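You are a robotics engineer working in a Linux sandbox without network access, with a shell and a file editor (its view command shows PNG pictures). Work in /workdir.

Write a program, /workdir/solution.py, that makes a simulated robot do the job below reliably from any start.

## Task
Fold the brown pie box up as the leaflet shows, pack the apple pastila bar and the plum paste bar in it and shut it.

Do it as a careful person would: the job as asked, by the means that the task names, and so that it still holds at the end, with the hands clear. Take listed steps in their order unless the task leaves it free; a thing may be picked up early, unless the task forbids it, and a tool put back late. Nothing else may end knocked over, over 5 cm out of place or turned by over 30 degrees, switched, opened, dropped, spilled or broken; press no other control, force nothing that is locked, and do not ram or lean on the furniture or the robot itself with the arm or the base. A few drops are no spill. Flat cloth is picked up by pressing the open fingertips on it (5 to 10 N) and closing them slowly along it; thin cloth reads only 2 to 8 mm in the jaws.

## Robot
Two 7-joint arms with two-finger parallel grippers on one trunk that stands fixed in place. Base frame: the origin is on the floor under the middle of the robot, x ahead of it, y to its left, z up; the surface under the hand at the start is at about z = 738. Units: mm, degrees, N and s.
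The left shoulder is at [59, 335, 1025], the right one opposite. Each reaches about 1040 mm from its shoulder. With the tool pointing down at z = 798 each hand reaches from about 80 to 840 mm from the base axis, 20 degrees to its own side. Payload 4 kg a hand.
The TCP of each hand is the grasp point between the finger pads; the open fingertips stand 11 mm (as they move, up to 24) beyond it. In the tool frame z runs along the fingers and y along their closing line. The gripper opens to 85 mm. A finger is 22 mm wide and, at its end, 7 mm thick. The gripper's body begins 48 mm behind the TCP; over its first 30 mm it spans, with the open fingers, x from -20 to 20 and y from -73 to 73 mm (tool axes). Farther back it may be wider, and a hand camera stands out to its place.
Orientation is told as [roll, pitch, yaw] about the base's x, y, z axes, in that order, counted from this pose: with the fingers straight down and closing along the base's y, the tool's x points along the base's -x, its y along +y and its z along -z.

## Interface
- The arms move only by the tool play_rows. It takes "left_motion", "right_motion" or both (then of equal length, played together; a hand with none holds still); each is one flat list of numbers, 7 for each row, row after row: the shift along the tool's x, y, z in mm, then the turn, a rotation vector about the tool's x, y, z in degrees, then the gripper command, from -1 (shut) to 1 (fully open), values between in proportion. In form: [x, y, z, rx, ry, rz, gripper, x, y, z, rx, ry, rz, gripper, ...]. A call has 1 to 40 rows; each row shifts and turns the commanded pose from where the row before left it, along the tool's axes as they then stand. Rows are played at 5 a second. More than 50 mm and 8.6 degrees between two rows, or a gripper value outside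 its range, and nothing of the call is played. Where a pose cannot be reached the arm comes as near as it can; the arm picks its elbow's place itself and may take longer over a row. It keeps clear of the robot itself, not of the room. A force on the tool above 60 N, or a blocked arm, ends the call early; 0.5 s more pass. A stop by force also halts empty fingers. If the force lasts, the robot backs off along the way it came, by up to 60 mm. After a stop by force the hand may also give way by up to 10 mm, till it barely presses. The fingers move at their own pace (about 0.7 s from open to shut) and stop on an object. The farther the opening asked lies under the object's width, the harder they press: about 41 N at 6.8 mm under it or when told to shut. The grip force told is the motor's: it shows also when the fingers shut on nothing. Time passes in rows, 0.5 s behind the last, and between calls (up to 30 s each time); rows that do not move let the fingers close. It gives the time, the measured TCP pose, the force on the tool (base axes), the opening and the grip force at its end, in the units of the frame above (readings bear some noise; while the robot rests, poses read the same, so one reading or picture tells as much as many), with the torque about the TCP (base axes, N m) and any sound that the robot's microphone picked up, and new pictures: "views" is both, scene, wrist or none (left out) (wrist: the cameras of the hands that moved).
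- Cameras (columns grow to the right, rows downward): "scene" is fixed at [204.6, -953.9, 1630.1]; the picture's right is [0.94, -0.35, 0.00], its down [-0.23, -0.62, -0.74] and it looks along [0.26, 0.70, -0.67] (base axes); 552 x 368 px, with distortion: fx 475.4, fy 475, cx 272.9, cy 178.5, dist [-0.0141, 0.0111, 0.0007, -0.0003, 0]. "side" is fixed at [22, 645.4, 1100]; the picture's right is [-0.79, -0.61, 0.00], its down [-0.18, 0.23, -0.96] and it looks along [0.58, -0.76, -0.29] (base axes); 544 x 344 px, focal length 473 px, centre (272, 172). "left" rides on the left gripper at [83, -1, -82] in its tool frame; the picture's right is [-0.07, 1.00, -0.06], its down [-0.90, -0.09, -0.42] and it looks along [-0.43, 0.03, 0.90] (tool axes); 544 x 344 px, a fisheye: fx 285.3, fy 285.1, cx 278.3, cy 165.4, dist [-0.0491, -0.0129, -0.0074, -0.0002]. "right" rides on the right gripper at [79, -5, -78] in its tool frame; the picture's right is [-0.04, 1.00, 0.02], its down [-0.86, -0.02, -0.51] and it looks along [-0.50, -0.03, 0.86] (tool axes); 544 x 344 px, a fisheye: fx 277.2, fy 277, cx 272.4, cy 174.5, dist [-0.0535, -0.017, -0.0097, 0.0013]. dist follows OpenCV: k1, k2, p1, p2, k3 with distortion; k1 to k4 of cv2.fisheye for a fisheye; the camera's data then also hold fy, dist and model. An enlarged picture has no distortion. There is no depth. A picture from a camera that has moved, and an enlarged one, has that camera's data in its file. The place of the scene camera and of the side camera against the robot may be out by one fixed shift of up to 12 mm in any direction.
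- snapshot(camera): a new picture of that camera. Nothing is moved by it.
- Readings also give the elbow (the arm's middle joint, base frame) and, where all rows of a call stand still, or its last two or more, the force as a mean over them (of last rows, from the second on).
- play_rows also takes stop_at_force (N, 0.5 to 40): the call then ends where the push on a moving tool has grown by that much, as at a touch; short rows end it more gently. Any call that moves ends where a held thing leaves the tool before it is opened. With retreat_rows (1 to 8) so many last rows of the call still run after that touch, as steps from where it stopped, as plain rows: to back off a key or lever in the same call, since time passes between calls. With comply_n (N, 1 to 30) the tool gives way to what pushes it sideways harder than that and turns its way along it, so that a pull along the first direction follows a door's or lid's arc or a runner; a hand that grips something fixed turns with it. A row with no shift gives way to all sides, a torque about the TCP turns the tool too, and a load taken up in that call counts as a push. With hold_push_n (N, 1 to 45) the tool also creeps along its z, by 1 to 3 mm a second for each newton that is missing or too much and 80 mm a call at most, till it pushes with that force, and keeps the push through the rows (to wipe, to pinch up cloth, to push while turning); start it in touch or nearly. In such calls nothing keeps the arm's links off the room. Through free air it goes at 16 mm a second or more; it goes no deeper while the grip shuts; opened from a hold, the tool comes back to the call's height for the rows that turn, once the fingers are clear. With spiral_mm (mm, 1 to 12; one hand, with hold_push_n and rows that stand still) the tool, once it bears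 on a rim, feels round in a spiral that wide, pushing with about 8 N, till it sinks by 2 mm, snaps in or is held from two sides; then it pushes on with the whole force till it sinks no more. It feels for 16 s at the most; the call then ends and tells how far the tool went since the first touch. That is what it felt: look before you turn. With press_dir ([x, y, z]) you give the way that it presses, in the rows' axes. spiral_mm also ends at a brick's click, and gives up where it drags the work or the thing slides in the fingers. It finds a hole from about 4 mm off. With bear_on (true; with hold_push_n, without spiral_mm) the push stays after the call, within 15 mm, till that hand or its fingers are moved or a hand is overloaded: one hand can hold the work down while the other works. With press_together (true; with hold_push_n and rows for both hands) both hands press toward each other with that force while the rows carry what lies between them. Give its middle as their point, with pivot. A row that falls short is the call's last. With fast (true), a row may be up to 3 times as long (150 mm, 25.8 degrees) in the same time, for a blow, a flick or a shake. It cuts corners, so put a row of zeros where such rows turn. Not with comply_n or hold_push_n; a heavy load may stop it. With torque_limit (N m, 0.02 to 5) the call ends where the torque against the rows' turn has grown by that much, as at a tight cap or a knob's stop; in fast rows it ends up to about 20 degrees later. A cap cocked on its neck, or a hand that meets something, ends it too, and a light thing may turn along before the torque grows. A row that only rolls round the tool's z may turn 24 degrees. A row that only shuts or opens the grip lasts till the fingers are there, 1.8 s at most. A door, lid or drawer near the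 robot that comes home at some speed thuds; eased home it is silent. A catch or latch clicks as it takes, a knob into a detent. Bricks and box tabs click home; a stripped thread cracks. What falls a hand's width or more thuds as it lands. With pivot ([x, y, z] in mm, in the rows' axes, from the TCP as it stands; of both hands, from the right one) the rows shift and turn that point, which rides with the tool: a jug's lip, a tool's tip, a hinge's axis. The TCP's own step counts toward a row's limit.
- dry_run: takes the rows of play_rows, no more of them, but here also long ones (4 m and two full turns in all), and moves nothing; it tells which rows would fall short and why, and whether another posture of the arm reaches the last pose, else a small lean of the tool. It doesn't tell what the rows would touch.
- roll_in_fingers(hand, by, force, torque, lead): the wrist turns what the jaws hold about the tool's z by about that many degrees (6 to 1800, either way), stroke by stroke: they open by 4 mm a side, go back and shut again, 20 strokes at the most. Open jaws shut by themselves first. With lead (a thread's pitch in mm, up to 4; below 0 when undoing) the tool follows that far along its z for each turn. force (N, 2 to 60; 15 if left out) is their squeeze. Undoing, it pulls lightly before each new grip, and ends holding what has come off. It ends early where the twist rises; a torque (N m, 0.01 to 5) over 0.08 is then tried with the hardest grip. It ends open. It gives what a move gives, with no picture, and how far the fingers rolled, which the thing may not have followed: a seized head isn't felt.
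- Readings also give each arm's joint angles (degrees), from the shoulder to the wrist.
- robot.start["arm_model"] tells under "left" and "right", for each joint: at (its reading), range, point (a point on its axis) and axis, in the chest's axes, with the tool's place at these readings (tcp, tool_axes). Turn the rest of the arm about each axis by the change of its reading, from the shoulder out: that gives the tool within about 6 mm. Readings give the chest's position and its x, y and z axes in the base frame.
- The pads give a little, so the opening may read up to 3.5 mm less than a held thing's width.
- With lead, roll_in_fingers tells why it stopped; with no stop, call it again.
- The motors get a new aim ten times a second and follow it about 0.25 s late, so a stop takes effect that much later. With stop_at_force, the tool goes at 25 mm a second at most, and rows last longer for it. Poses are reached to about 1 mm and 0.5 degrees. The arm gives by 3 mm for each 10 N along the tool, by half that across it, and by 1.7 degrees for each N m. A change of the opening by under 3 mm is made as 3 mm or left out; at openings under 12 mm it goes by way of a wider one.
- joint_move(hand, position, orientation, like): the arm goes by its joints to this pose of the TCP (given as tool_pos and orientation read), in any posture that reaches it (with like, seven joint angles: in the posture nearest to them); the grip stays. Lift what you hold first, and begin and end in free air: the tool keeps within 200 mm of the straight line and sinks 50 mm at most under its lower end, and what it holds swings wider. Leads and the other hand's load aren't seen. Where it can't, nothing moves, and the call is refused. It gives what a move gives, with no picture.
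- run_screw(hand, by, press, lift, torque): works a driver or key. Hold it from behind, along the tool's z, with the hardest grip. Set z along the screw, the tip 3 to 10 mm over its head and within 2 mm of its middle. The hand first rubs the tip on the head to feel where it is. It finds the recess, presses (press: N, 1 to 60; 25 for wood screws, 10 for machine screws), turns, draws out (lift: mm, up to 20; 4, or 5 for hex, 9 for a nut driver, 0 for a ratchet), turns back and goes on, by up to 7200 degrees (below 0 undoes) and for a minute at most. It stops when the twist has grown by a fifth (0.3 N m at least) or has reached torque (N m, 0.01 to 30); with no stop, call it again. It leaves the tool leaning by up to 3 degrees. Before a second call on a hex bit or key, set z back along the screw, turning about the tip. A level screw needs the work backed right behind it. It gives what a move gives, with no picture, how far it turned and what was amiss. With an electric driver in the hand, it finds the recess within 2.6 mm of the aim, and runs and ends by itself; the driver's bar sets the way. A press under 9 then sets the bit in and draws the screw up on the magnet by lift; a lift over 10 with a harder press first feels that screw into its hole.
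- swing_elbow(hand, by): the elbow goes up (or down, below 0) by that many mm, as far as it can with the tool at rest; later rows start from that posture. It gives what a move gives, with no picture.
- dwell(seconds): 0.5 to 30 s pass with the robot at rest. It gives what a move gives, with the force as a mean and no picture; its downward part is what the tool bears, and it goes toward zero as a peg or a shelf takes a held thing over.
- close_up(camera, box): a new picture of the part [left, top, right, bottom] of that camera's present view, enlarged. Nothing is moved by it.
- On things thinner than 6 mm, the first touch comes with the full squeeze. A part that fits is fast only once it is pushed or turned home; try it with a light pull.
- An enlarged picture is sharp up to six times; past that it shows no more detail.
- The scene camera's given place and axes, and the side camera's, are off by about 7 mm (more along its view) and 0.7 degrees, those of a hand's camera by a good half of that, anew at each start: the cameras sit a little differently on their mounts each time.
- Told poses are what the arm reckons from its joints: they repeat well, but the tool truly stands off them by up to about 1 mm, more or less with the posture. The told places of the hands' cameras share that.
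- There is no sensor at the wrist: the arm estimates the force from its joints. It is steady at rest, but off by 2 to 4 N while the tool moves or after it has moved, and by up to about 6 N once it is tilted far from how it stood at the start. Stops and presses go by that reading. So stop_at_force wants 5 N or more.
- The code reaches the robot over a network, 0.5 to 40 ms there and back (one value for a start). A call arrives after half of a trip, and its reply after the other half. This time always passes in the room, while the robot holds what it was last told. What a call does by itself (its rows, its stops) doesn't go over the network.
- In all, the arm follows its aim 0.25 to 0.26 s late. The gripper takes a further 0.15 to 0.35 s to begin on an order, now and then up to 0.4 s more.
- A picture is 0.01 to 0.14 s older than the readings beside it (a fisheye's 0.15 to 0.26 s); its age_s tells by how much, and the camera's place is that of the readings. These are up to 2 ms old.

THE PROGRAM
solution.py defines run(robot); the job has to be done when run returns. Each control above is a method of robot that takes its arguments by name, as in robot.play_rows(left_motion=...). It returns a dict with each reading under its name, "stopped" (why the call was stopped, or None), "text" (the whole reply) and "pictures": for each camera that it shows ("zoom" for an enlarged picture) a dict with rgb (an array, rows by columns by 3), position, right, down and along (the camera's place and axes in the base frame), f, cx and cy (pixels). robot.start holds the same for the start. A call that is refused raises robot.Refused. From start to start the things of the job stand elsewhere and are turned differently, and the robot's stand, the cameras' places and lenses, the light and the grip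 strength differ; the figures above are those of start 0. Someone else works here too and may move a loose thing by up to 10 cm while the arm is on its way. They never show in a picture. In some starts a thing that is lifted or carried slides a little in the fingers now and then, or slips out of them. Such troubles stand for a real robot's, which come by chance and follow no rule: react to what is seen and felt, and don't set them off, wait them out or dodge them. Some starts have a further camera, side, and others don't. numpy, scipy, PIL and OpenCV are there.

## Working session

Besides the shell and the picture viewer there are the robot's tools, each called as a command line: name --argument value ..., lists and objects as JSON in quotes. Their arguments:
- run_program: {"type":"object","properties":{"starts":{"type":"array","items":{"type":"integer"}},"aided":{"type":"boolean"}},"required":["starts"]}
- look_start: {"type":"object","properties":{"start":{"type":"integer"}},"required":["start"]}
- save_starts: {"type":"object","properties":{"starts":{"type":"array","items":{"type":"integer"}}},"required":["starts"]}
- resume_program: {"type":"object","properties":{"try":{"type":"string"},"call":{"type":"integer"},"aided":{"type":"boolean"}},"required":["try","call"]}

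Start 0 reads:
clock: 0.0
left_tool_pos: [478.2, 258.1, 1068.7]
left_orientation: [0.0, 0.0, 0.0]
left_force: [0.0, 0.0, 0.0]
left_torque: [0.0, 0.0, 0.0]
left_gripper_width: 85.0
left_grip_force: 0.0
left_joint angles: [-11.5, 18.3, -29.5, 82.9, 9.0, 81.2, 161.8]
left_elbow: [184.9, 362.0, 1425.2]
right_tool_pos: [514.9, -173.6, 974.4]
right_orientation: [0.0, -0.1, 0.0]
right_force: [0.0, 0.0, 0.0]
right_torque: [0.0, 0.0, 0.0]
right_gripper_width: 85.0
right_grip_force: 0.1
right_joint angles: [-9.1, 34.4, -47.1, 84.0, 25.8, 72.7, 139.4]
right_elbow: [290.1, -374.0, 1373.9]
chest position: [0.1, 0.0, 1024.7]
chest axes: [[1.0, -0.0002, 0.0], [0.0002, 1.0, 0.0], [0.0, 0.0, 1.0]]
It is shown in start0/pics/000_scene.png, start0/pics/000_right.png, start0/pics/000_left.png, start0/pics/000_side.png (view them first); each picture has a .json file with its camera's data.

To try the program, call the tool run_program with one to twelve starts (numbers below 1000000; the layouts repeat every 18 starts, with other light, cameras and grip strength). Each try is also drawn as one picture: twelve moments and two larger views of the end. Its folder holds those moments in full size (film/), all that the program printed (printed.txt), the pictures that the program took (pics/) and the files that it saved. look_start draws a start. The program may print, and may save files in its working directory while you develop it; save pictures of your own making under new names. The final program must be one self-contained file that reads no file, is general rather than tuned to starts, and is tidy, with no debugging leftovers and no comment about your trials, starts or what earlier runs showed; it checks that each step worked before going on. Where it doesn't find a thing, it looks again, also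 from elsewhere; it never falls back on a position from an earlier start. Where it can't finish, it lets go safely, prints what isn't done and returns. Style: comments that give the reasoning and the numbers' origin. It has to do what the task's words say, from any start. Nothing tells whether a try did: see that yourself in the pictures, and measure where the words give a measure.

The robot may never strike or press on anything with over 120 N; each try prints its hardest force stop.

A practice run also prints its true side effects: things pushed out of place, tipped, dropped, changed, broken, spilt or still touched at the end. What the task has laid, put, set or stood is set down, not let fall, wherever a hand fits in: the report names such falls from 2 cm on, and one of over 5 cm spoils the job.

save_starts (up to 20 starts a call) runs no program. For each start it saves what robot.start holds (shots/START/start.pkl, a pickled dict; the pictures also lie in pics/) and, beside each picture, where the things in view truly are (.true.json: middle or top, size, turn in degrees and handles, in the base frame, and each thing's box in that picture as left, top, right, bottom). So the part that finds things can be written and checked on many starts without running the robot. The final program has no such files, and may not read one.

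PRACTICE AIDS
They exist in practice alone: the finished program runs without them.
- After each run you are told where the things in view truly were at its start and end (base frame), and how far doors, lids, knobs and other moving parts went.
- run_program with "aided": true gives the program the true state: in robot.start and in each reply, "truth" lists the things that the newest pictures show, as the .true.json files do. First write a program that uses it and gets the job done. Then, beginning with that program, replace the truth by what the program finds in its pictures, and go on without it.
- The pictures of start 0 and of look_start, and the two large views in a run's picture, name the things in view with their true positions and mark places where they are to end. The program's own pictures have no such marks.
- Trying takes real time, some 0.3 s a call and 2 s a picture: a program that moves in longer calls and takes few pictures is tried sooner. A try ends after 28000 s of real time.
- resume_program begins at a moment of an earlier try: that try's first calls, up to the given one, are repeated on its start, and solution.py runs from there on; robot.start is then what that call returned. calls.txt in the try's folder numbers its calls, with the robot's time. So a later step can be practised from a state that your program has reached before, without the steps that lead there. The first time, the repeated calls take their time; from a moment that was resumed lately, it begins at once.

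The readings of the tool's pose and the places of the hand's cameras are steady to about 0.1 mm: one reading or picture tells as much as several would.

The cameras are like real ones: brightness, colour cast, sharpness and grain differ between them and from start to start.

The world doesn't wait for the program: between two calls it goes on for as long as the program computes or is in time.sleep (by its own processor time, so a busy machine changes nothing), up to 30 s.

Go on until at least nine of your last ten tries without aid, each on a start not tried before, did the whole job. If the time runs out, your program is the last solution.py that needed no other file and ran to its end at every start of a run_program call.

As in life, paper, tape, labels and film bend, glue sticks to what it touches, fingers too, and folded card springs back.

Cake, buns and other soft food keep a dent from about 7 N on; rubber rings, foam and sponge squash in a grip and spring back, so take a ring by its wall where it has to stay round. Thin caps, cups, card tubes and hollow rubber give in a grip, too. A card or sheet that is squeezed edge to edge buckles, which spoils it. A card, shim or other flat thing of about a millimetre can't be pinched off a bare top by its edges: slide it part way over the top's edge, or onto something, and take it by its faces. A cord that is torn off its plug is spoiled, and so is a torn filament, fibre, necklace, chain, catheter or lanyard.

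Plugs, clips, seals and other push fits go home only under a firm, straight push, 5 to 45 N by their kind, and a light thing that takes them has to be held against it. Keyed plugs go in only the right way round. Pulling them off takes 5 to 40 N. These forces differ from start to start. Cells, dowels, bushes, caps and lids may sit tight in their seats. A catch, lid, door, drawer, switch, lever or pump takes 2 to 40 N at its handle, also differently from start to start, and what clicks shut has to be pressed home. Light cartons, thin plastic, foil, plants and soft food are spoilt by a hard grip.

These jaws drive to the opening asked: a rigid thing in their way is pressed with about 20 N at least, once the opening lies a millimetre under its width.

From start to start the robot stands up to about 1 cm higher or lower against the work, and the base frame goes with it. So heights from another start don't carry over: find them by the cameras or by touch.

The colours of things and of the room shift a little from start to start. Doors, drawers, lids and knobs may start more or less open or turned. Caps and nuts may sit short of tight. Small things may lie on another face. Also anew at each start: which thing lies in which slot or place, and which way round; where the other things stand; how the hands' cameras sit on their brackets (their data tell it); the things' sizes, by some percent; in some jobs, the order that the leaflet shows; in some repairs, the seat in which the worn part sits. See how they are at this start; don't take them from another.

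```bash
cd /workdir; ls -laR . | head -50; for f in start0/pics/*.json; do echo $f; cat $f; echo; done
```

```text
.:
total 16
drwxr-xr-x  4 agent agent 4096 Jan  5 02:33 .
drwxr-xr-x 22 root  root  4096 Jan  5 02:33 ..
drwxr-xr-x  2 agent agent 4096 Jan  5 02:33 pics
drwxr-xr-x  3 agent agent 4096 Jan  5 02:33 start0

./pics:
total 8
drwxr-xr-x 2 agent agent 4096 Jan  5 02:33 .
drwxr-xr-x 4 agent agent 4096 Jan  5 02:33 ..

./start0:
total 12
drwxr-xr-x 3 agent agent 4096 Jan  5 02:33 .
drwxr-xr-x 4 agent agent 4096 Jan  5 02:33 ..
drwxr-xr-x 2 agent agent 4096 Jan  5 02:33 pics

./start0/pics:
total 1176
drwxr-xr-x 2 agent agent   4096 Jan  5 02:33 .
drwxr-xr-x 3 agent agent   4096 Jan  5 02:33 ..
-rw-r--r-- 1 agent agent    272 Jan  1  1970 000_left.json
-rw-r--r-- 1 agent agent 290635 Jan  1  1970 000_left.png
-rw-r--r-- 1 agent agent    275 Jan  1  1970 000_right.json
-rw-r--r-- 1 agent agent 254313 Jan  1  1970 000_right.png
-rw-r--r-- 1 agent agent    276 Jan  1  1970 000_scene.json
-rw-r--r-- 1 agent agent 325402 Jan  1  1970 000_scene.png
-rw-r--r-- 1 agent agent    195 Jan  1  1970 000_side.json
-rw-r--r-- 1 agent agent 301635 Jan  1  1970 000_side.png
start0/pics/000_left.json
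{"position": [394.8, 258.6, 1149.7], "right": [0.0708, 0.9953, 0.0654], "down": [0.9005, -0.092, 0.425], "along": [0.429, 0.0287, -0.9029], "f": 285.3, "cx": 278.3, "cy": 165.4, "fy": 285.1, "dist": [-0.0491, -0.0129, -0.0074, -0.0002], "model": "fisheye", "age_s": 0.233}
start0/pics/000_right.json
{"position": [436.9, -178.4, 1051.6], "right": [0.038, 0.9992, -0.0141], "down": [0.8609, -0.0256, 0.5081], "along": [0.5074, -0.0315, -0.8611], "f": 277.2, "cx": 272.4, "cy": 174.5, "fy": 277.0, "dist": [-0.0535, -0.017, -0.0097, 0.0013], "model": "fisheye", "age_s": 0.207}
start0/pics/000_scene.json
{"position": [204.6, -953.9, 1630.1], "right": [0.9363, -0.3512, 0.0], "down": [-0.2343, -0.6247, -0.7449], "along": [0.2616, 0.6974, -0.6672], "f": 475.4, "cx": 272.9, "cy": 178.5, "fy": 475.0, "dist": [-0.0141, 0.0111, 0.0007, -0.0003, 0], "model": "radial", "age_s": 0.071}
start0/pics/000_side.json
{"position": [22.0, 645.4, 1100.0], "right": [-0.7927, -0.6097, 0.0], "down": [-0.1765, 0.2295, -0.9572], "along": [0.5836, -0.7587, -0.2895], "f": 472.6, "cx": 272.0, "cy": 172.0, "age_s": 0.09}
```

View /workdir/start0/pics/000_scene.png

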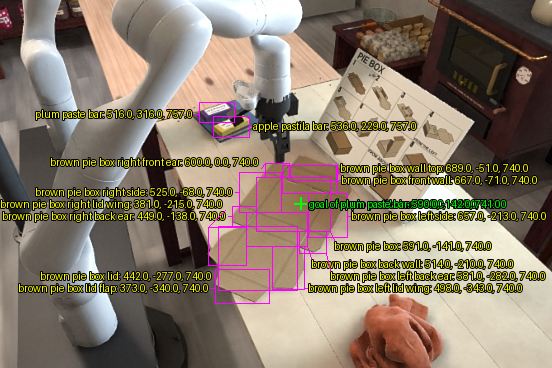

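View /workdir/start0/pics/000_right.png

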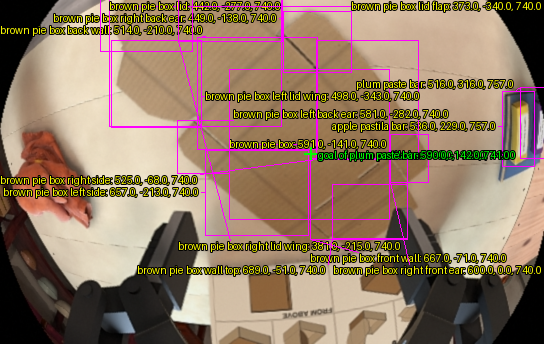

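View /workdir/start0/pics/000_left.png

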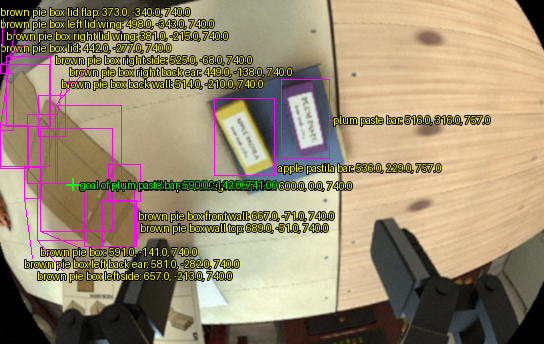

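View /workdir/start0/pics/000_side.png

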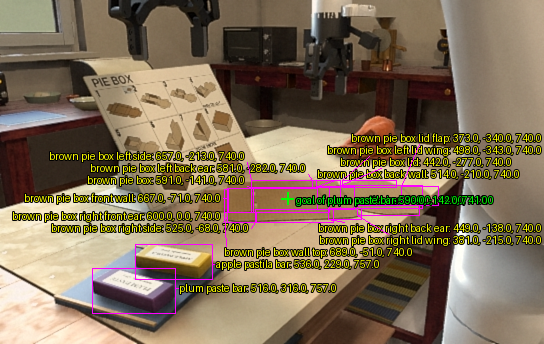

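save_starts --starts '[0,1,2,3,4,5,6,7,8,9,10,11,12,13,14,15,16,17]'

```text
shots/0: start.pkl, pics/000_scene.true.json, pics/000_right.true.json, pics/000_left.true.json, pics/000_side.true.json
shots/1: start.pkl, pics/000_scene.true.json, pics/000_right.true.json, pics/000_left.true.json, pics/000_side.true.json
shots/2: start.pkl, pics/000_scene.true.json, pics/000_right.true.json, pics/000_left.true.json, pics/000_side.true.json
shots/3: start.pkl, pics/000_scene.true.json, pics/000_right.true.json, pics/000_left.true.json, pics/000_side.true.json
shots/4: start.pkl, pics/000_scene.true.json, pics/000_right.true.json, pics/000_left.true.json, pics/000_side.true.json
shots/5: start.pkl, pics/000_scene.true.json, pics/000_right.true.json, pics/000_left.true.json, pics/000_side.true.json
shots/6: start.pkl, pics/000_scene.true.json, pics/000_right.true.json, pics/000_left.true.json, pics/000_side.true.json
shots/7: start.pkl, pics/000_scene.true.json, pics/000_right.true.json, pics/000_left.true.json, pics/000_side.true.json
shots/8: start.pkl, pics/000_scene.true.json, pics/000_right.true.json, pics/000_left.true.json, pics/000_side.true.json
shots/9: start.pkl, pics/000_scene.true.json, pics/000_right.true.json, pics/000_left.true.json, pics/000_side.true.json
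shots/10: start.pkl, pics/000_scene.true.json, pics/000_right.true.json, pics/000_left.true.json, pics/000_side.true.json
shots/11: start.pkl, pics/000_scene.true.json, pics/000_right.true.json, pics/000_left.true.json, pics/000_side.true.json
shots/12: start.pkl, pics/000_scene.true.json, pics/000_right.true.json, pics/000_left.true.json, pics/000_side.true.json
shots/13: start.pkl, pics/000_scene.true.json, pics/000_right.true.json, pics/000_left.true.json, pics/000_side.true.json
shots/14: start.pkl, pics/000_scene.true.json, pics/000_right.true.json, pics/000_left.true.json, pics/000_side.true.json
shots/15: start.pkl, pics/000_scene.true.json, pics/000_right.true.json, pics/000_left.true.json, pics/000_side.true.json
shots/16: start.pkl, pics/000_scene.true.json, pics/000_right.true.json, pics/000_left.true.json, pics/000_side.true.json
shots/17: start.pkl, pics/000_scene.true.json, pics/000_right.true.json, pics/000_left.true.json, pics/000_side.true.json
```

```bash
cd /workdir; ls -R shots | head -40; nproc; free -g; python3 -c "import cv2, scipy, numpy, sys; print(cv2.__version__, scipy.__version__, numpy.__version__, sys.version)"; pip list 2>/dev/null
```

```text
shots:
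0
1
10
11
12
13
14
15
16
17
2
3
4
5
6
7
8
9

shots/0:
pics
start.pkl

shots/0/pics:
000_left.json
000_left.png
000_left.true.json
000_right.json
000_right.png
000_right.true.json
000_scene.json
000_scene.png
000_scene.true.json
000_side.json
000_side.png
000_side.true.json

shots/1:
pics
2
               total        used        free      shared  buff/cache   available
Mem:               3           0           3           0           0           3
Swap:              0           0           0
4.12.0 1.16.1 2.3.5 3.13.15 (main, Aug  5 2026, 12:25:43) [GCC 15.3.0]
```

```bash
cd /workdir; python3 -c "
import json,pickle
d=json.load(open('shots/0/pics/000_scene.true.json'))
print(type(d))
if isinstance(d,dict):
    for k,v in d.items(): 
        if isinstance(v,list):
            for x in v: print(k,x)
        else: print(k,v)
else:
    for x in d: print(x)
s=pickle.load(open('shots/0/start.pkl','rb'))
for k,v in s.items():
    if k=='pictures':
        for c,p in v.items(): print(c,{a:(b if a!='rgb' else b.shape) for a,b in p.items()})
    else: print(k,v)
"

```

```text
<class 'dict'>
time_s 0.0
things {'name': 'brown pie box', 'centre': [591.0, -141.0, 740.0], 'size': [143.0, 155.0, 3.0], 'yaw': 132.0, 'tilt': 0, 'foot_top_z': [738.0, 741.0], 'box': [256, 177, 330, 231]}
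things {'name': 'apple pastila bar', 'centre': [536.0, 229.0, 757.0], 'size': [108.0, 44.0, 21.0], 'yaw': 19.0, 'tilt': 0, 'foot_top_z': [747.0, 768.0], 'box': [213, 116, 249, 137]}
things {'name': 'brown pie box inside', 'top': [590.0, -142.0, 741.0], 'size': [116.0, 118.0], 'yaw': 132.0}
things {'name': 'plum paste bar', 'centre': [516.0, 316.0, 757.0], 'size': [108.0, 44.0, 21.0], 'yaw': 11.0, 'tilt': 0, 'foot_top_z': [747.0, 768.0], 'box': [199, 102, 234, 122]}
things {'name': 'brown pie box back wall', 'centre': [514.0, -210.0, 740.0], 'moves': 'turns', 'axis': [-0.68, 0.74, 0.0], 'pivot': [534.0, -193.0, 740.0], 'now': -0.0, 'shut_open': [90.0, 0.0], 'box': [246, 212, 307, 246]}
things {'name': 'brown pie box right back ear', 'centre': [449.0, -138.0, 740.0], 'handles': [[435.0, -156.0, 740.0]], 'moves': 'turns', 'axis': [-0.68, 0.74, 0.0], 'pivot': [470.0, -118.0, 740.0], 'now': 0.0, 'shut_open': [90.0, 0.0], 'box': [232, 206, 256, 226]}
things {'name': 'brown pie box right side', 'centre': [525.0, -68.0, 740.0], 'moves': 'turns', 'axis': [0.74, 0.68, 0.0], 'pivot': [542.0, -88.0, 740.0], 'now': -0.0, 'shut_open': [90.0, 0.0], 'box': [239, 172, 281, 212]}
things {'name': 'brown pie box lid', 'centre': [442.0, -277.0, 740.0], 'moves': 'turns', 'axis': [-0.68, 0.74, 0.0], 'pivot': [495.0, -228.0, 740.0], 'now': 0.0, 'shut_open': [90.0, 0.0], 'box': [218, 226, 297, 290]}
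things {'name': 'brown pie box left back ear', 'centre': [581.0, -282.0, 740.0], 'handles': [[557.0, -290.0, 740.0]], 'moves': 'turns', 'axis': [-0.68, 0.74, 0.0], 'pivot': [603.0, -263.0, 740.0], 'now': 0.0, 'shut_open': [90.0, 0.0], 'box': [299, 231, 326, 253]}
things {'name': 'brown pie box right lid wing', 'centre': [381.0, -215.0, 740.0], 'handles': [[360.0, -212.0, 740.0]], 'moves': 'turns', 'axis': [0.74, 0.68, 0.0], 'pivot': [397.0, -227.0, 740.0], 'now': 0.0, 'shut_open': [90.0, 0.0], 'box': [208, 227, 246, 265]}
things {'name': 'brown pie box left side', 'centre': [657.0, -213.0, 740.0], 'moves': 'turns', 'axis': [-0.74, -0.68, 0.0], 'pivot': [639.0, -193.0, 740.0], 'now': -0.0, 'shut_open': [90.0, 0.0], 'box': [308, 193, 347, 237]}
things {'name': 'brown pie box left lid wing', 'centre': [498.0, -343.0, 740.0], 'handles': [[500.0, -364.0, 740.0]], 'moves': 'turns', 'axis': [-0.74, -0.68, 0.0], 'pivot': [487.0, -326.0, 740.0], 'now': 0.0, 'shut_open': [90.0, 0.0], 'box': [272, 246, 304, 289]}
things {'name': 'brown pie box front wall', 'centre': [667.0, -71.0, 740.0], 'moves': 'turns', 'axis': [0.68, -0.74, 0.0], 'pivot': [648.0, -88.0, 740.0], 'now': -0.0, 'shut_open': [90.0, 0.0], 'box': [282, 165, 337, 193]}
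things {'name': 'brown pie box right front ear', 'centre': [600.0, 0.0, 740.0], 'handles': [[619.0, 12.0, 740.0]], 'moves': 'turns', 'axis': [0.68, -0.74, 0.0], 'pivot': [579.0, -18.0, 740.0], 'now': -0.0, 'shut_open': [90.0, 0.0], 'box': [265, 163, 289, 177]}
things {'name': 'brown pie box wall top', 'centre': [689.0, -51.0, 740.0], 'moves': 'turns', 'axis': [0.68, -0.74, 0.0], 'pivot': [686.0, -53.0, 740.0], 'now': -0.0, 'shut_open': [90.0, 0.0], 'box': [290, 165, 336, 180]}
things {'name': 'brown pie box lid flap', 'centre': [373.0, -340.0, 740.0], 'handles': [[362.0, -350.0, 740.0]], 'moves': 'turns', 'axis': [-0.68, 0.74, 0.0], 'pivot': [389.0, -326.0, 740.0], 'now': 0.0, 'shut_open': [90.0, 0.0], 'box': [215, 269, 269, 303]}
stopped None
text clock: 0.0
left_tool_pos: [478.2, 258.1, 1068.7]
left_orientation: [0.0, 0.0, 0.0]
left_force: [0.0, 0.0, 0.0]
left_torque: [0.0, 0.0, 0.0]
left_gripper_width: 85.0
left_grip_force: 0.0
left_joint angles: [-11.5, 18.3, -29.5, 82.9, 9.0, 81.2, 161.8]
left_elbow: [184.9, 362.0, 1425.2]
right_tool_pos: [514.9, -173.6, 974.4]
right_orientation: [0.0, -0.1, 0.0]
right_force: [0.0, 0.0, 0.0]
right_torque: [0.0, 0.0, 0.0]
right_gripper_width: 85.0
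right_grip_force: 0.1
right_joint angles: [-9.1, 34.4, -47.1, 84.0, 25.8, 72.7, 139.4]
right_elbow: [290.1, -374.0, 1373.9]
chest position: [0.1, 0.0, 1024.7]
chest axes: [[1.0, -0.0002, 0.0], [0.0002, 1.0, 0.0], [0.0, 0.0, 1.0]]
clock 0.0
left_tool_pos [478.2, 258.1, 1068.7]
left_orientation [0.0, 0.0, 0.0]
left_force [0.0, 0.0, 0.0]
left_torque [0.0, 0.0, 0.0]
left_gripper_width 85.0
left_grip_force 0.0
left_joint angles [-11.5, 18.3, -29.5, 82.9, 9.0, 81.2, 161.8]
left_elbow [184.9, 362.0, 1425.2]
right_tool_pos [514.9, -173.6, 974.4]
right_orientation [0.0, -0.1, 0.0]
right_force [0.0, 0.0, 0.0]
right_torque [0.0, 0.0, 0.0]
right_gripper_width 85.0
right_grip_force 0.1
right_joint angles [-9.1, 34.4, -47.1, 84.0, 25.8, 72.7, 139.4]
right_elbow [290.1, -374.0, 1373.9]
chest position [0.1, 0.0, 1024.7]
chest axes [[1.0, -0.0002, 0.0], [0.0002, 1.0, 0.0], [0.0, 0.0, 1.0]]
scene {'position': array([ 204.6, -953.9, 1630.1]), 'right': array([ 0.9363, -0.3512,  0.    ]), 'down': array([-0.2343, -0.6247, -0.7449]), 'along': array([ 0.2616,  0.6974, -0.6672]), 'f': 475.4, 'cx': 272.9, 'cy': 178.5, 'fy': 475.0, 'dist': array([-0.0141,  0.0111,  0.0007, -0.0003,  0.    ]), 'model': 'radial', 'age_s': 0.071, 'rgb': (368, 552, 3)}
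right {'position': array([ 436.9, -178.4, 1051.6]), 'right': array([ 0.038 ,  0.9992, -0.0141]), 'down': array([ 0.8609, -0.0256,  0.5081]), 'along': array([ 0.5074, -0.0315, -0.8611]), 'f': 277.2, 'cx': 272.4, 'cy': 174.5, 'fy': 277.0, 'dist': array([-0.0535, -0.017 , -0.0097,  0.0013]), 'model': 'fisheye', 'age_s': 0.207, 'rgb': (344, 544, 3)}
left {'position': array([ 394.8,  258.6, 1149.7]), 'right': array([0.0708, 0.9953, 0.0654]), 'down': array([ 0.9005, -0.092 ,  0.425 ]), 'along': array([ 0.429 ,  0.0287, -0.9029]), 'f': 285.3, 'cx': 278.3, 'cy': 165.4, 'fy': 285.1, 'dist': array([-0.0491, -0.0129, -0.0074, -0.0002]), 'model': 'fisheye', 'age_s': 0.233, 'rgb': (344, 544, 3)}
side {'position': array([  22. ,  645.4, 1100. ]), 'right': array([-0.7927, -0.6097,  0.    ]), 'down': array([-0.1765,  0.2295, -0.9572]), 'along': array([ 0.5836, -0.7587, -0.2895]), 'f': 472.6, 'cx': 272.0, 'cy': 172.0, 'age_s': 0.09, 'rgb': (344, 544, 3)}
arm_model {'left': {'at': [-11.47, 18.26, -29.53, 82.91, 9.0, 81.21, 161.8], 'range': [[-175.0, 175.0], [-126.0, 126.0], [-175.0, 175.0], [2.0, 145.0], [-175.0, 175.0], [-117.0, 117.0], [-175.0, 175.0]], 'point': [[60.0, 330.0, -128.4], [58.9, 335.3, 0.0], [122.3, 354.6, 199.8], [185.1, 361.7, 400.6], [378.9, 291.3, 369.6], [478.3, 258.4, 353.4], [478.2, 258.3, 185.9]], 'axis': [[0.0, 0.0, -1.0], [-0.1988, 0.98, 0.0], [0.3071, 0.0623, 0.9496], [0.2858, 0.9458, -0.1545], [0.9387, -0.3087, -0.1533], [0.3124, 0.9499, 0.0001], [-0.0004, 0.0002, -1.0]], 'slides': [False, False, False, False, False, False, False], 'tcp': [478.1, 258.3, 43.9], 'tool_axes': [[-1.0, 0.0, 0.0004], [0.0, 1.0, 0.0002], [-0.0004, 0.0002, -1.0]]}, 'right': {'at': [-9.09, 34.43, -47.1, 83.98, 25.75, 72.66, 139.37], 'range': [[-175.0, 175.0], [-126.0, 126.0], [-175.0, 175.0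], [2.0, 145.0], [-175.0, 175.0], [-117.0, 117.0], [-175.0, 175.0]], 'point': [[60.0, -330.0, -128.4], [59.2, -335.3, 0.0], [175.6, -360.4, 173.5], [290.0, -374.3, 349.7], [438.0, -239.8, 290.5], [514.6, -173.8, 259.1], [514.8, -173.6, 91.7]], 'axis': [[0.0, 0.0, 1.0], [0.1579, 0.9875, 0.0], [-0.5584, 0.0893, -0.8248], [-0.4891, 0.7676, 0.4142], [-0.7249, -0.6218, 0.2964], [-0.6512, 0.7589, -0.0008], [-0.0019, -0.0005, 1.0]], 'slides': [False, False, False, False, False, False, False], 'tcp': [515.1, -173.5, -50.4], 'tool_axes': [[-1.0, -0.0001, -0.0019], [-0.0001, 1.0, 0.0005], [0.0019, 0.0005, -1.0]]}}
```

```bash
cd /workdir; mkdir -p tmp; python3 -c "
import cv2,numpy as np
for cam in ['scene','right','left','side']:
  for part in range(2):
    ims=[cv2.imread(f'shots/{i}/pics/000_{cam}.png') for i in range(part*9,part*9+9)]
    for i,im in enumerate(ims): cv2.putText(im,str(i+part*9),(5,25),0,0.8,(0,255,0),2)
    cv2.imwrite(f'tmp/m_{cam}{part}.png',np.vstack([np.hstack(ims[r*3:r*3+3]) for r in range(3)]))
"

```

```text
(no output)
```

View /workdir/tmp/m_scene0.png

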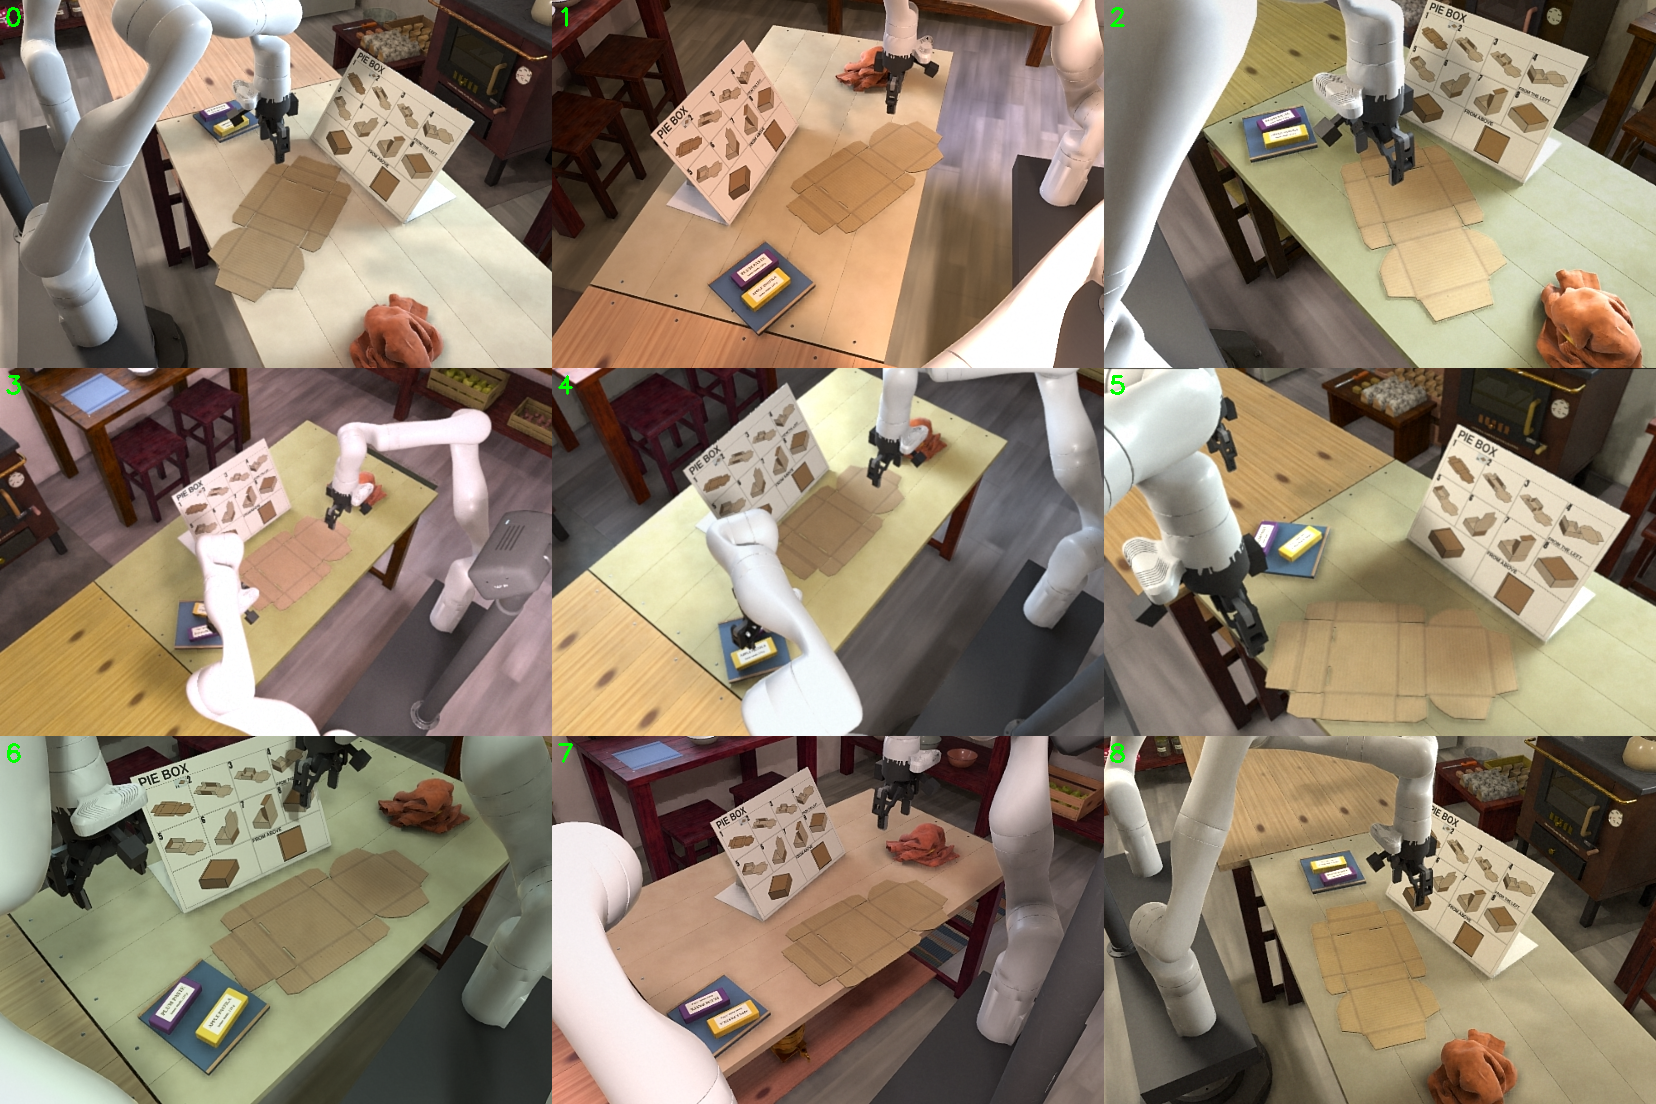

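View /workdir/tmp/m_scene1.png

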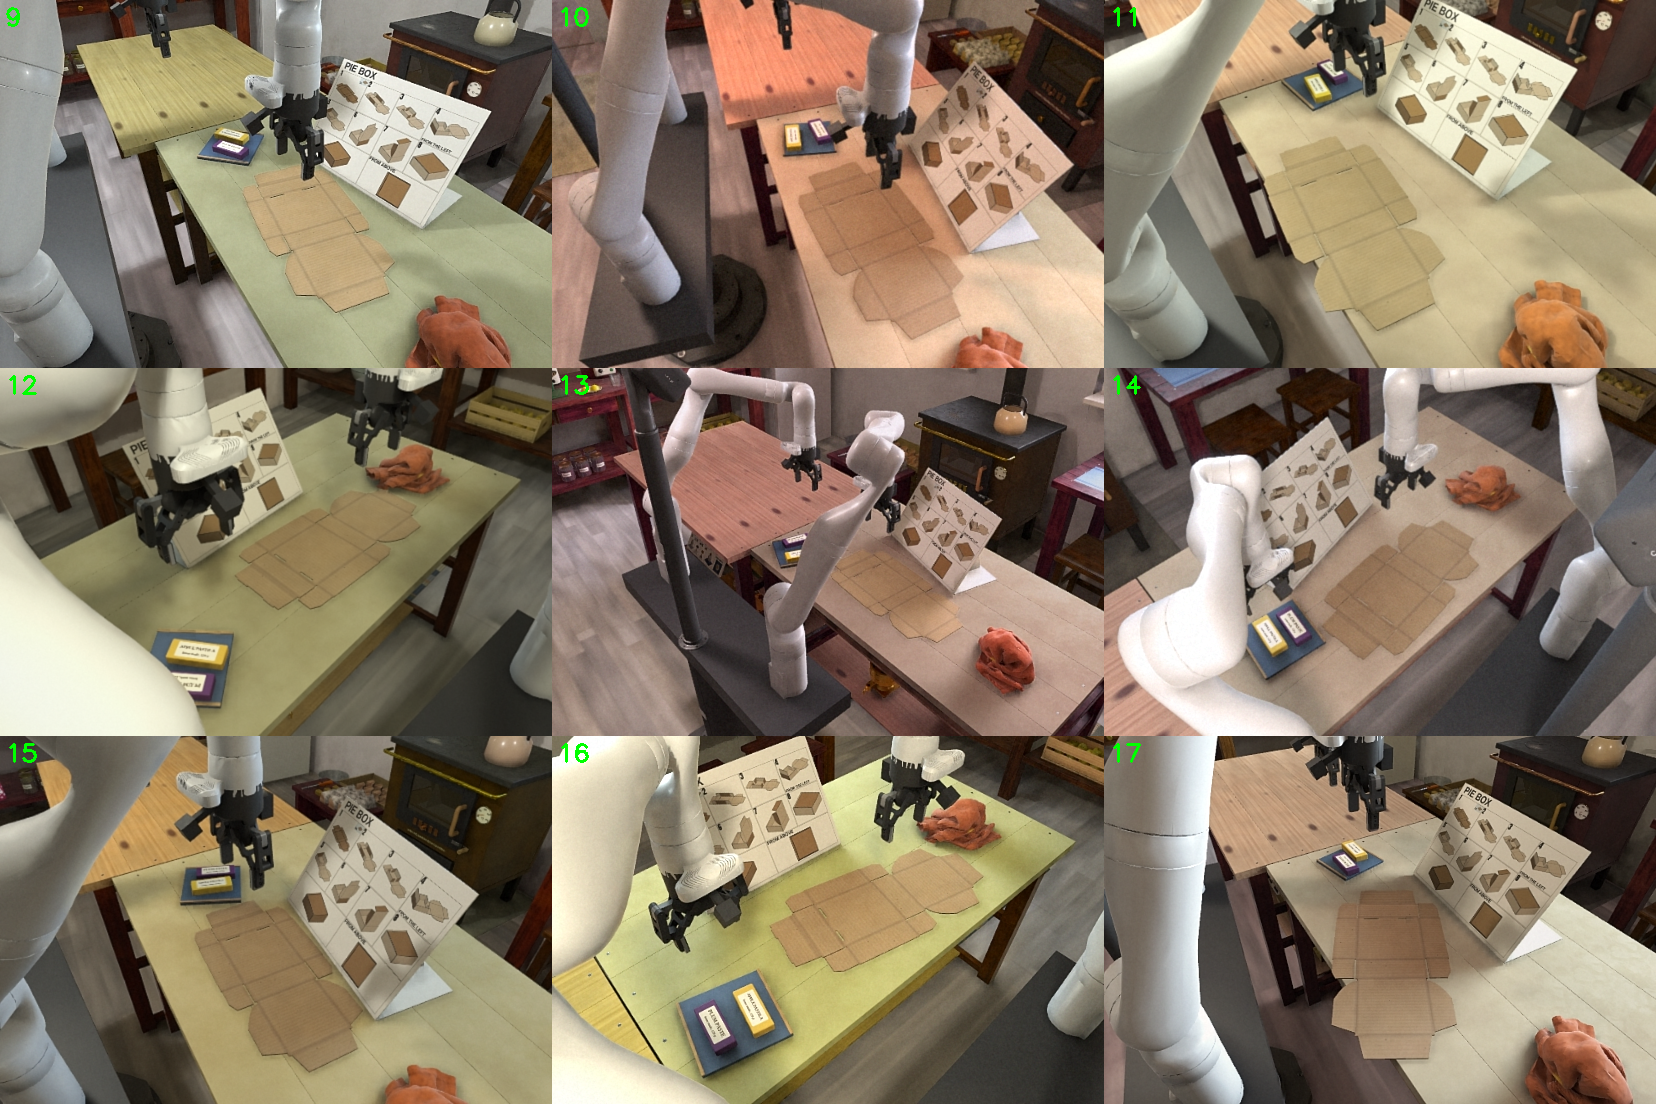

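```bash
cd /workdir; cat > tmp/truth.py <<'E'
import json,glob,pickle
def truth(i):
    T={}
    for f in glob.glob(f'/workdir/shots/{i}/pics/*.true.json'):
        for t in json.load(open(f))['things']: T[t['name']]=t
    return T
if __name__=='__main__':
    names=set()
    for i in range(18):
        T=truth(i); names|=set(T)
        s=pickle.load(open(f'/workdir/shots/{i}/start.pkl','rb'))
        b=T['brown pie box']
        print(i,b['centre'],b['size'],b['yaw'],b['foot_top_z'],T['brown pie box inside']['size'],[ (T[n]['centre'],T[n]['size'],T[n]['yaw']) for n in ['apple pastila bar','plum paste bar'] if n in T], s['left_tool_pos'],s['right_tool_pos'],list(s['pictures']))
    print(names)
    for n,t in truth(6).items(): print(t)
E
python3 tmp/truth.py
```

```text
0 [591.0, -141.0, 740.0] [143.0, 155.0, 3.0] 132.0 [738.0, 741.0] [116.0, 118.0] [([536.0, 229.0, 757.0], [108.0, 44.0, 21.0], 19.0), ([516.0, 316.0, 757.0], [108.0, 44.0, 21.0], 11.0)] [478.2, 258.1, 1068.7] [514.9, -173.6, 974.4] ['scene', 'right', 'left', 'side']
1 [605.0, -244.0, 743.0] [141.0, 164.0, 3.0] 147.0 [741.0, 744.0] [114.0, 127.0] [([727.0, 136.0, 762.0], [108.0, 44.0, 21.0], -122.0), ([769.0, 91.0, 762.0], [108.0, 44.0, 21.0], -124.0)] [450.8, 599.6, 1058.0] [526.5, -340.8, 974.2] ['scene', 'right', 'left', 'side']
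2 [652.0, -208.0, 747.0] [155.0, 141.0, 3.0] 160.0 [745.0, 748.0] [128.0, 104.0] [([515.0, 112.0, 765.0], [108.0, 44.0, 21.0], -18.0), ([530.0, 178.0, 765.0], [108.0, 44.0, 21.0], -5.0)] [437.2, 142.5, 1045.9] [502.8, -301.6, 998.4] ['scene', 'right', 'left', 'side']
3 [613.0, -145.0, 749.0] [155.0, 149.0, 3.0] 173.0 [748.0, 751.0] [128.0, 112.0] [([686.0, 161.0, 768.0], [108.0, 44.0, 21.0], 30.0), ([645.0, 226.0, 768.0], [108.0, 44.0, 21.0], 55.0)] [489.3, 237.0, 1050.1] [478.5, -259.7, 1027.2] ['scene', 'right', 'left', 'side']
4 [680.0, -194.0, 732.0] [141.0, 150.0, 3.0] 179.0 [731.0, 734.0] [114.0, 113.0] [([569.0, 233.0, 750.0], [108.0, 44.0, 21.0], -116.0), ([617.0, 182.0, 750.0], [108.0, 44.0, 21.0], 73.0)] [491.4, 232.3, 1001.9] [558.4, -285.0, 974.4] ['scene', 'right', 'left', 'side']
5 [588.0, 8.0, 742.0] [168.0, 143.0, 3.0] -131.0 [740.0, 743.0] [142.0, 106.0] [([655.0, 350.0, 760.0], [108.0, 44.0, 21.0], -167.0), ([593.0, 422.0, 760.0], [108.0, 44.0, 21.0], 43.0)] [570.0, 490.9, 976.9] [374.7, -26.4, 1083.5] ['scene', 'right', 'left', 'side']
6 [443.0, -267.0, 739.0] [153.0, 167.0, 3.0] 167.0 [737.0, 740.0] [126.0, 130.0] [([410.0, 18.0, 756.0], [108.0, 44.0, 21.0], -79.0), ([493.0, 55.0, 756.0], [108.0, 44.0, 21.0], -77.0)] [538.2, 73.4, 1050.4] [521.0, -394.4, 971.7] ['scene', 'right', 'left', 'side']
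7 [484.0, -354.0, 737.0] [165.0, 155.0, 3.0] 171.0 [736.0, 739.0] [138.0, 119.0] [([504.0, 49.0, 755.0], [108.0, 44.0, 21.0], 75.0), ([583.0, 68.0, 755.0], [108.0, 44.0, 21.0], 74.0)] [497.1, 514.2, 994.8] [449.7, -436.7, 1071.1] ['scene', 'right', 'left', 'side']
8 [518.0, -302.0, 733.0] [159.0, 146.0, 3.0] 167.0 [731.0, 734.0] [133.0, 109.0] [([575.0, 62.0, 751.0], [108.0, 44.0, 21.0], 170.0), ([577.0, -4.0, 751.0], [108.0, 44.0, 21.0], -4.0)] [488.7, 536.2, 1018.3] [560.8, -413.8, 997.0] ['scene', 'right', 'left', 'side']
9 [623.0, -236.0, 747.0] [163.0, 144.0, 3.0] 172.0 [745.0, 748.0] [136.0, 107.0] [([591.0, 150.0, 764.0], [108.0, 44.0, 21.0], 125.0), ([558.0, 79.0, 764.0], [108.0, 44.0, 21.0], -57.0)] [427.7, 168.3, 1068.1] [527.9, -338.2, 989.8] ['scene', 'right', 'left', 'side']
10 [566.0, -242.0, 739.0] [164.0, 154.0, 3.0] -169.0 [737.0, 740.0] [138.0, 117.0] [([437.0, 100.0, 756.0], [108.0, 44.0, 21.0], 84.0), ([523.0, 112.0, 756.0], [108.0, 44.0, 21.0], 97.0)] [442.7, 122.5, 1069.5] [549.0, -339.7, 1011.3] ['scene', 'right', 'left', 'side']
11 [439.0, -225.0, 738.0] [155.0, 142.0, 3.0] 171.0 [736.0, 739.0] [129.0, 105.0] [([596.0, 134.0, 755.0], [108.0, 44.0, 21.0], -102.0), ([671.0, 180.0, 755.0], [108.0, 44.0, 21.0], 88.0)] [427.0, 169.4, 1057.6] [481.3, -253.2, 1036.8] ['scene', 'right', 'left', 'side']
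12 [581.0, -277.0, 746.0] [157.0, 168.0, 3.0] -179.0 [745.0, 748.0] [130.0, 131.0] [([510.0, 108.0, 764.0], [108.0, 44.0, 21.0], -141.0), ([471.0, 164.0, 764.0], [108.0, 44.0, 21.0], 43.0)] [450.1, 94.3, 1066.4] [455.6, -296.2, 1057.4] ['scene', 'right', 'left', 'side']
13 [580.0, -178.0, 732.0] [159.0, 164.0, 3.0] 175.0 [730.0, 733.0] [133.0, 128.0] [([453.0, 117.0, 750.0], [108.0, 44.0, 21.0], -24.0), ([504.0, 201.0, 750.0], [108.0, 44.0, 21.0], -17.0)] [522.1, 150.2, 1011.3] [492.1, -230.5, 1035.8] ['scene', 'right', 'left', 'side']
14 [465.0, -145.0, 733.0] [157.0, 146.0, 3.0] -177.0 [731.0, 734.0] [130.0, 109.0] [([591.0, 164.0, 751.0], [108.0, 44.0, 21.0], 170.0), ([569.0, 105.0, 751.0], [108.0, 44.0, 21.0], 171.0)] [515.5, 170.8, 1010.1] [532.0, -240.3, 993.9] ['scene', 'right', 'left', 'side']
15 [539.0, -218.0, 738.0] [145.0, 149.0, 3.0] 171.0 [736.0, 739.0] [118.0, 112.0] [([565.0, 52.0, 756.0], [108.0, 44.0, 21.0], -23.0), ([605.0, 100.0, 756.0], [108.0, 44.0, 21.0], -28.0)] [444.4, 117.2, 1066.4] [458.4, -292.9, 1031.8] ['scene', 'right', 'left', 'side']
16 [550.0, -223.0, 742.0] [148.0, 167.0, 3.0] 166.0 [740.0, 743.0] [121.0, 130.0] [([498.0, 128.0, 761.0], [108.0, 44.0, 21.0], 167.0), ([519.0, 204.0, 761.0], [108.0, 44.0, 21.0], 170.0)] [521.3, 153.0, 1006.6] [479.9, -255.2, 1015.9] ['scene', 'right', 'left', 'side']
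17 [511.0, -104.0, 745.0] [163.0, 154.0, 3.0] 155.0 [744.0, 747.0] [136.0, 117.0] [([585.0, 302.0, 763.0], [108.0, 44.0, 21.0], 95.0), ([529.0, 240.0, 763.0], [108.0, 44.0, 21.0], 95.0)] [527.2, 340.0, 1005.6] [450.1, -93.1, 1082.4] ['scene', 'right', 'left', 'side']
{'sweets board', 'brown pie box front wall', 'brown pie box wall top', 'brown pie box right front ear', 'brown pie box right side', 'brown pie box right lid wing', 'brown pie box lid flap', 'brown pie box inner wall', 'brown pie box inside', 'brown pie box back wall', 'brown pie box lid', 'pie box leaflet', 'brown pie box', 'brown pie box right back ear', 'apple pastila bar', 'plum paste bar', 'brown pie box left front ear', 'brown pie box left back ear', 'brown pie box left lid wing', 'brown pie box left side'}
{'name': 'brown pie box', 'centre': [443.0, -267.0, 739.0], 'size': [153.0, 167.0, 3.0], 'yaw': 167.0, 'tilt': 0, 'foot_top_z': [737.0, 740.0], 'box': [71, 15, 162, 135]}
{'name': 'apple pastila bar', 'centre': [410.0, 18.0, 756.0], 'size': [108.0, 44.0, 21.0], 'yaw': -79.0, 'tilt': 0, 'foot_top_z': [746.0, 767.0], 'box': [222, 18, 308, 63]}
{'name': 'brown pie box inside', 'top': [443.0, -269.0, 740.0], 'size': [126.0, 130.0], 'yaw': 167.0}
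{'name': 'plum paste bar', 'centre': [493.0, 55.0, 756.0], 'size': [108.0, 44.0, 21.0], 'yaw': -77.0, 'tilt': 0, 'foot_top_z': [746.0, 767.0], 'box': [250, 75, 333, 121]}
{'name': 'brown pie box left back ear', 'centre': [521.0, -396.0, 739.0], 'handles': [[505.0, -416.0, 739.0]], 'moves': 'turns', 'axis': [-0.98, 0.22, 0.0], 'pivot': [528.0, -368.0, 739.0], 'now': 0.0, 'shut_open': [90.0, 0.0], 'box': [64, 106, 86, 139]}
{'name': 'pie box leaflet', 'centre': [701.0, -343.0, 870.0], 'size': [420.0, 193.0, 265.0], 'yaw': -105.0, 'tilt': 0, 'foot_top_z': [737.0, 1003.0], 'box': [3, 125, 212, 377]}
{'name': 'brown pie box back wall', 'centre': [419.0, -375.0, 739.0], 'moves': 'turns', 'axis': [-0.98, 0.22, 0.0], 'pivot': [425.0, -348.0, 739.0], 'now': -0.0, 'shut_open': [90.0, 0.0], 'box': [58, 27, 102, 118]}
{'name': 'brown pie box left side', 'centre': [545.0, -289.0, 739.0], 'moves': 'turns', 'axis': [-0.22, -0.98, 0.0], 'pivot': [518.0, -283.0, 739.0], 'now': -0.0, 'shut_open': [90.0, 0.0], 'box': [80, 102, 145, 158]}
{'name': 'brown pie box left lid wing', 'centre': [486.0, -502.0, 739.0], 'handles': [[500.0, -519.0, 739.0]], 'moves': 'turns', 'axis': [-0.22, -0.98, 0.0], 'pivot': [467.0, -493.0, 739.0], 'now': 0.0, 'shut_open': [90.0, 0.0], 'box': [34, 89, 70, 129]}
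{'name': 'brown pie box lid', 'centre': [396.0, -478.0, 739.0], 'moves': 'turns', 'axis': [-0.98, 0.22, 0.0], 'pivot': [413.0, -401.0, 739.0], 'now': 0.0, 'shut_open': [90.0, 0.0], 'box': [24, 18, 91, 121]}
{'name': 'brown pie box right back ear', 'centre': [318.0, -351.0, 739.0], 'handles': [[318.0, -374.0, 739.0]], 'moves': 'turns', 'axis': [-0.98, 0.22, 0.0], 'pivot': [324.0, -322.0, 739.0], 'now': 0.0, 'shut_open': [90.0, 0.0], 'box': [71, 6, 103, 45]}
{'name': 'brown pie box left front ear', 'centre': [569.0, -182.0, 739.0], 'handles': [[563.0, -158.0, 739.0]], 'moves': 'turns', 'axis': [0.98, -0.22, 0.0], 'pivot': [563.0, -211.0, 739.0], 'now': -0.0, 'shut_open': [90.0, 0.0], 'box': [140, 124, 171, 159]}
{'name': 'sweets board', 'centre': [450.0, 27.0, 743.0], 'size': [178.0, 168.0, 12.0], 'yaw': 3.0, 'tilt': 0, 'foot_top_z': [737.0, 749.0], 'box': [204, 8, 340, 129]}
{'name': 'brown pie box right lid wing', 'centre': [305.0, -461.0, 739.0], 'handles': [[285.0, -471.0, 739.0]], 'moves': 'turns', 'axis': [0.22, 0.98, 0.0], 'pivot': [326.0, -462.0, 739.0], 'now': 0.0, 'shut_open': [90.0, 0.0], 'box': [39, 4, 88, 58]}
{'name': 'brown pie box lid flap', 'centre': [374.0, -576.0, 739.0], 'handles': [[371.0, -591.0, 739.0]], 'moves': 'turns', 'axis': [-0.98, 0.22, 0.0], 'pivot': [379.0, -554.0, 739.0], 'now': 0.0, 'shut_open': [90.0, 0.0], 'box': [21, 39, 53, 106]}
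{'name': 'brown pie box right side', 'centre': [342.0, -244.0, 739.0], 'moves': 'turns', 'axis': [0.22, 0.98, 0.0], 'pivot': [368.0, -250.0, 739.0], 'now': -0.0, 'shut_open': [90.0, 0.0], 'box': [83, -13, 169, 57]}
```

```bash
cd /workdir; mkdir -p dev; cat > dev/lib0.py <<'E'
import numpy as np, cv2, pickle, json
from scipy.spatial.transform import Rotation as Rot
R0=np.diag([-1.,1.,-1.])
def rpy(o): return Rot.from_euler('xyz',o,degrees=True).as_matrix()@R0
def torpy(R): return Rot.from_matrix(R@R0).as_euler('xyz',degrees=True)
class Bot:
    def __init__(s,robot):
        s.r=robot; s.last=robot.start; s.grip={'left':1.,'right':1.}
    def pose(s,h): return np.array(s.last[h+'_tool_pos'],float),rpy(s.last[h+'_orientation'])
    def go(s,h,p,R,g=None,step=40,**kw):
        p0,Ra=s.pose(h); p=np.array(p,float)
        if g is not None: s.grip[h]=g
        rv=Rot.from_matrix(Ra.T@R).as_rotvec()
        n=int(max(1,np.ceil(np.linalg.norm(p-p0)/step),np.ceil(np.degrees(np.linalg.norm(rv))/8)))
        rows=[];Rc=Ra
        for i in range(n):
            rows+=list(Rc.T@(p-p0)/n)+list(np.degrees(rv/n))+[s.grip[h]]
            Rc=Rc@Rot.from_rotvec(rv/n).as_matrix()
        s.last=s.r.play_rows(**{h+'_motion':[float(x) for x in rows]},**kw)
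        return s.last
E
cat dev/lib0.py > solution.py; cat >> solution.py <<'E'
def run(robot):
    b=Bot(robot)
    print([m for m in dir(robot) if not m.startswith('_')])
    r=b.go('right',[430,-270,1000],rpy([0,-25,-15]),views='both')
    print(r['text']); print(r.keys())
    for t in r['truth']: print(t)
    r=robot.close_up(camera='right',box=[72,0,472,300]); print(r['text']); print({k:(v if k!='rgb' else v.shape) for k,v in r['pictures']['zoom'].items()})
    for x in [100,210,320]:
        for y in [40,120,200]:
            robot.close_up(camera='right',box=[x,y,x+130,y+90])
    r=b.go('right',[430,-300,1000],rpy([0,28,-13]),views='both')
    print(r['text'])
    for t in r['truth']: print(t)
    r=b.go('right',[470,-180,860],rpy([0,28,-13]),views='both')
    for t in r['truth']: print(t)
    r=robot.close_up(camera='right',box=[72,20,472,320])
E
```

```text
(no output)
```

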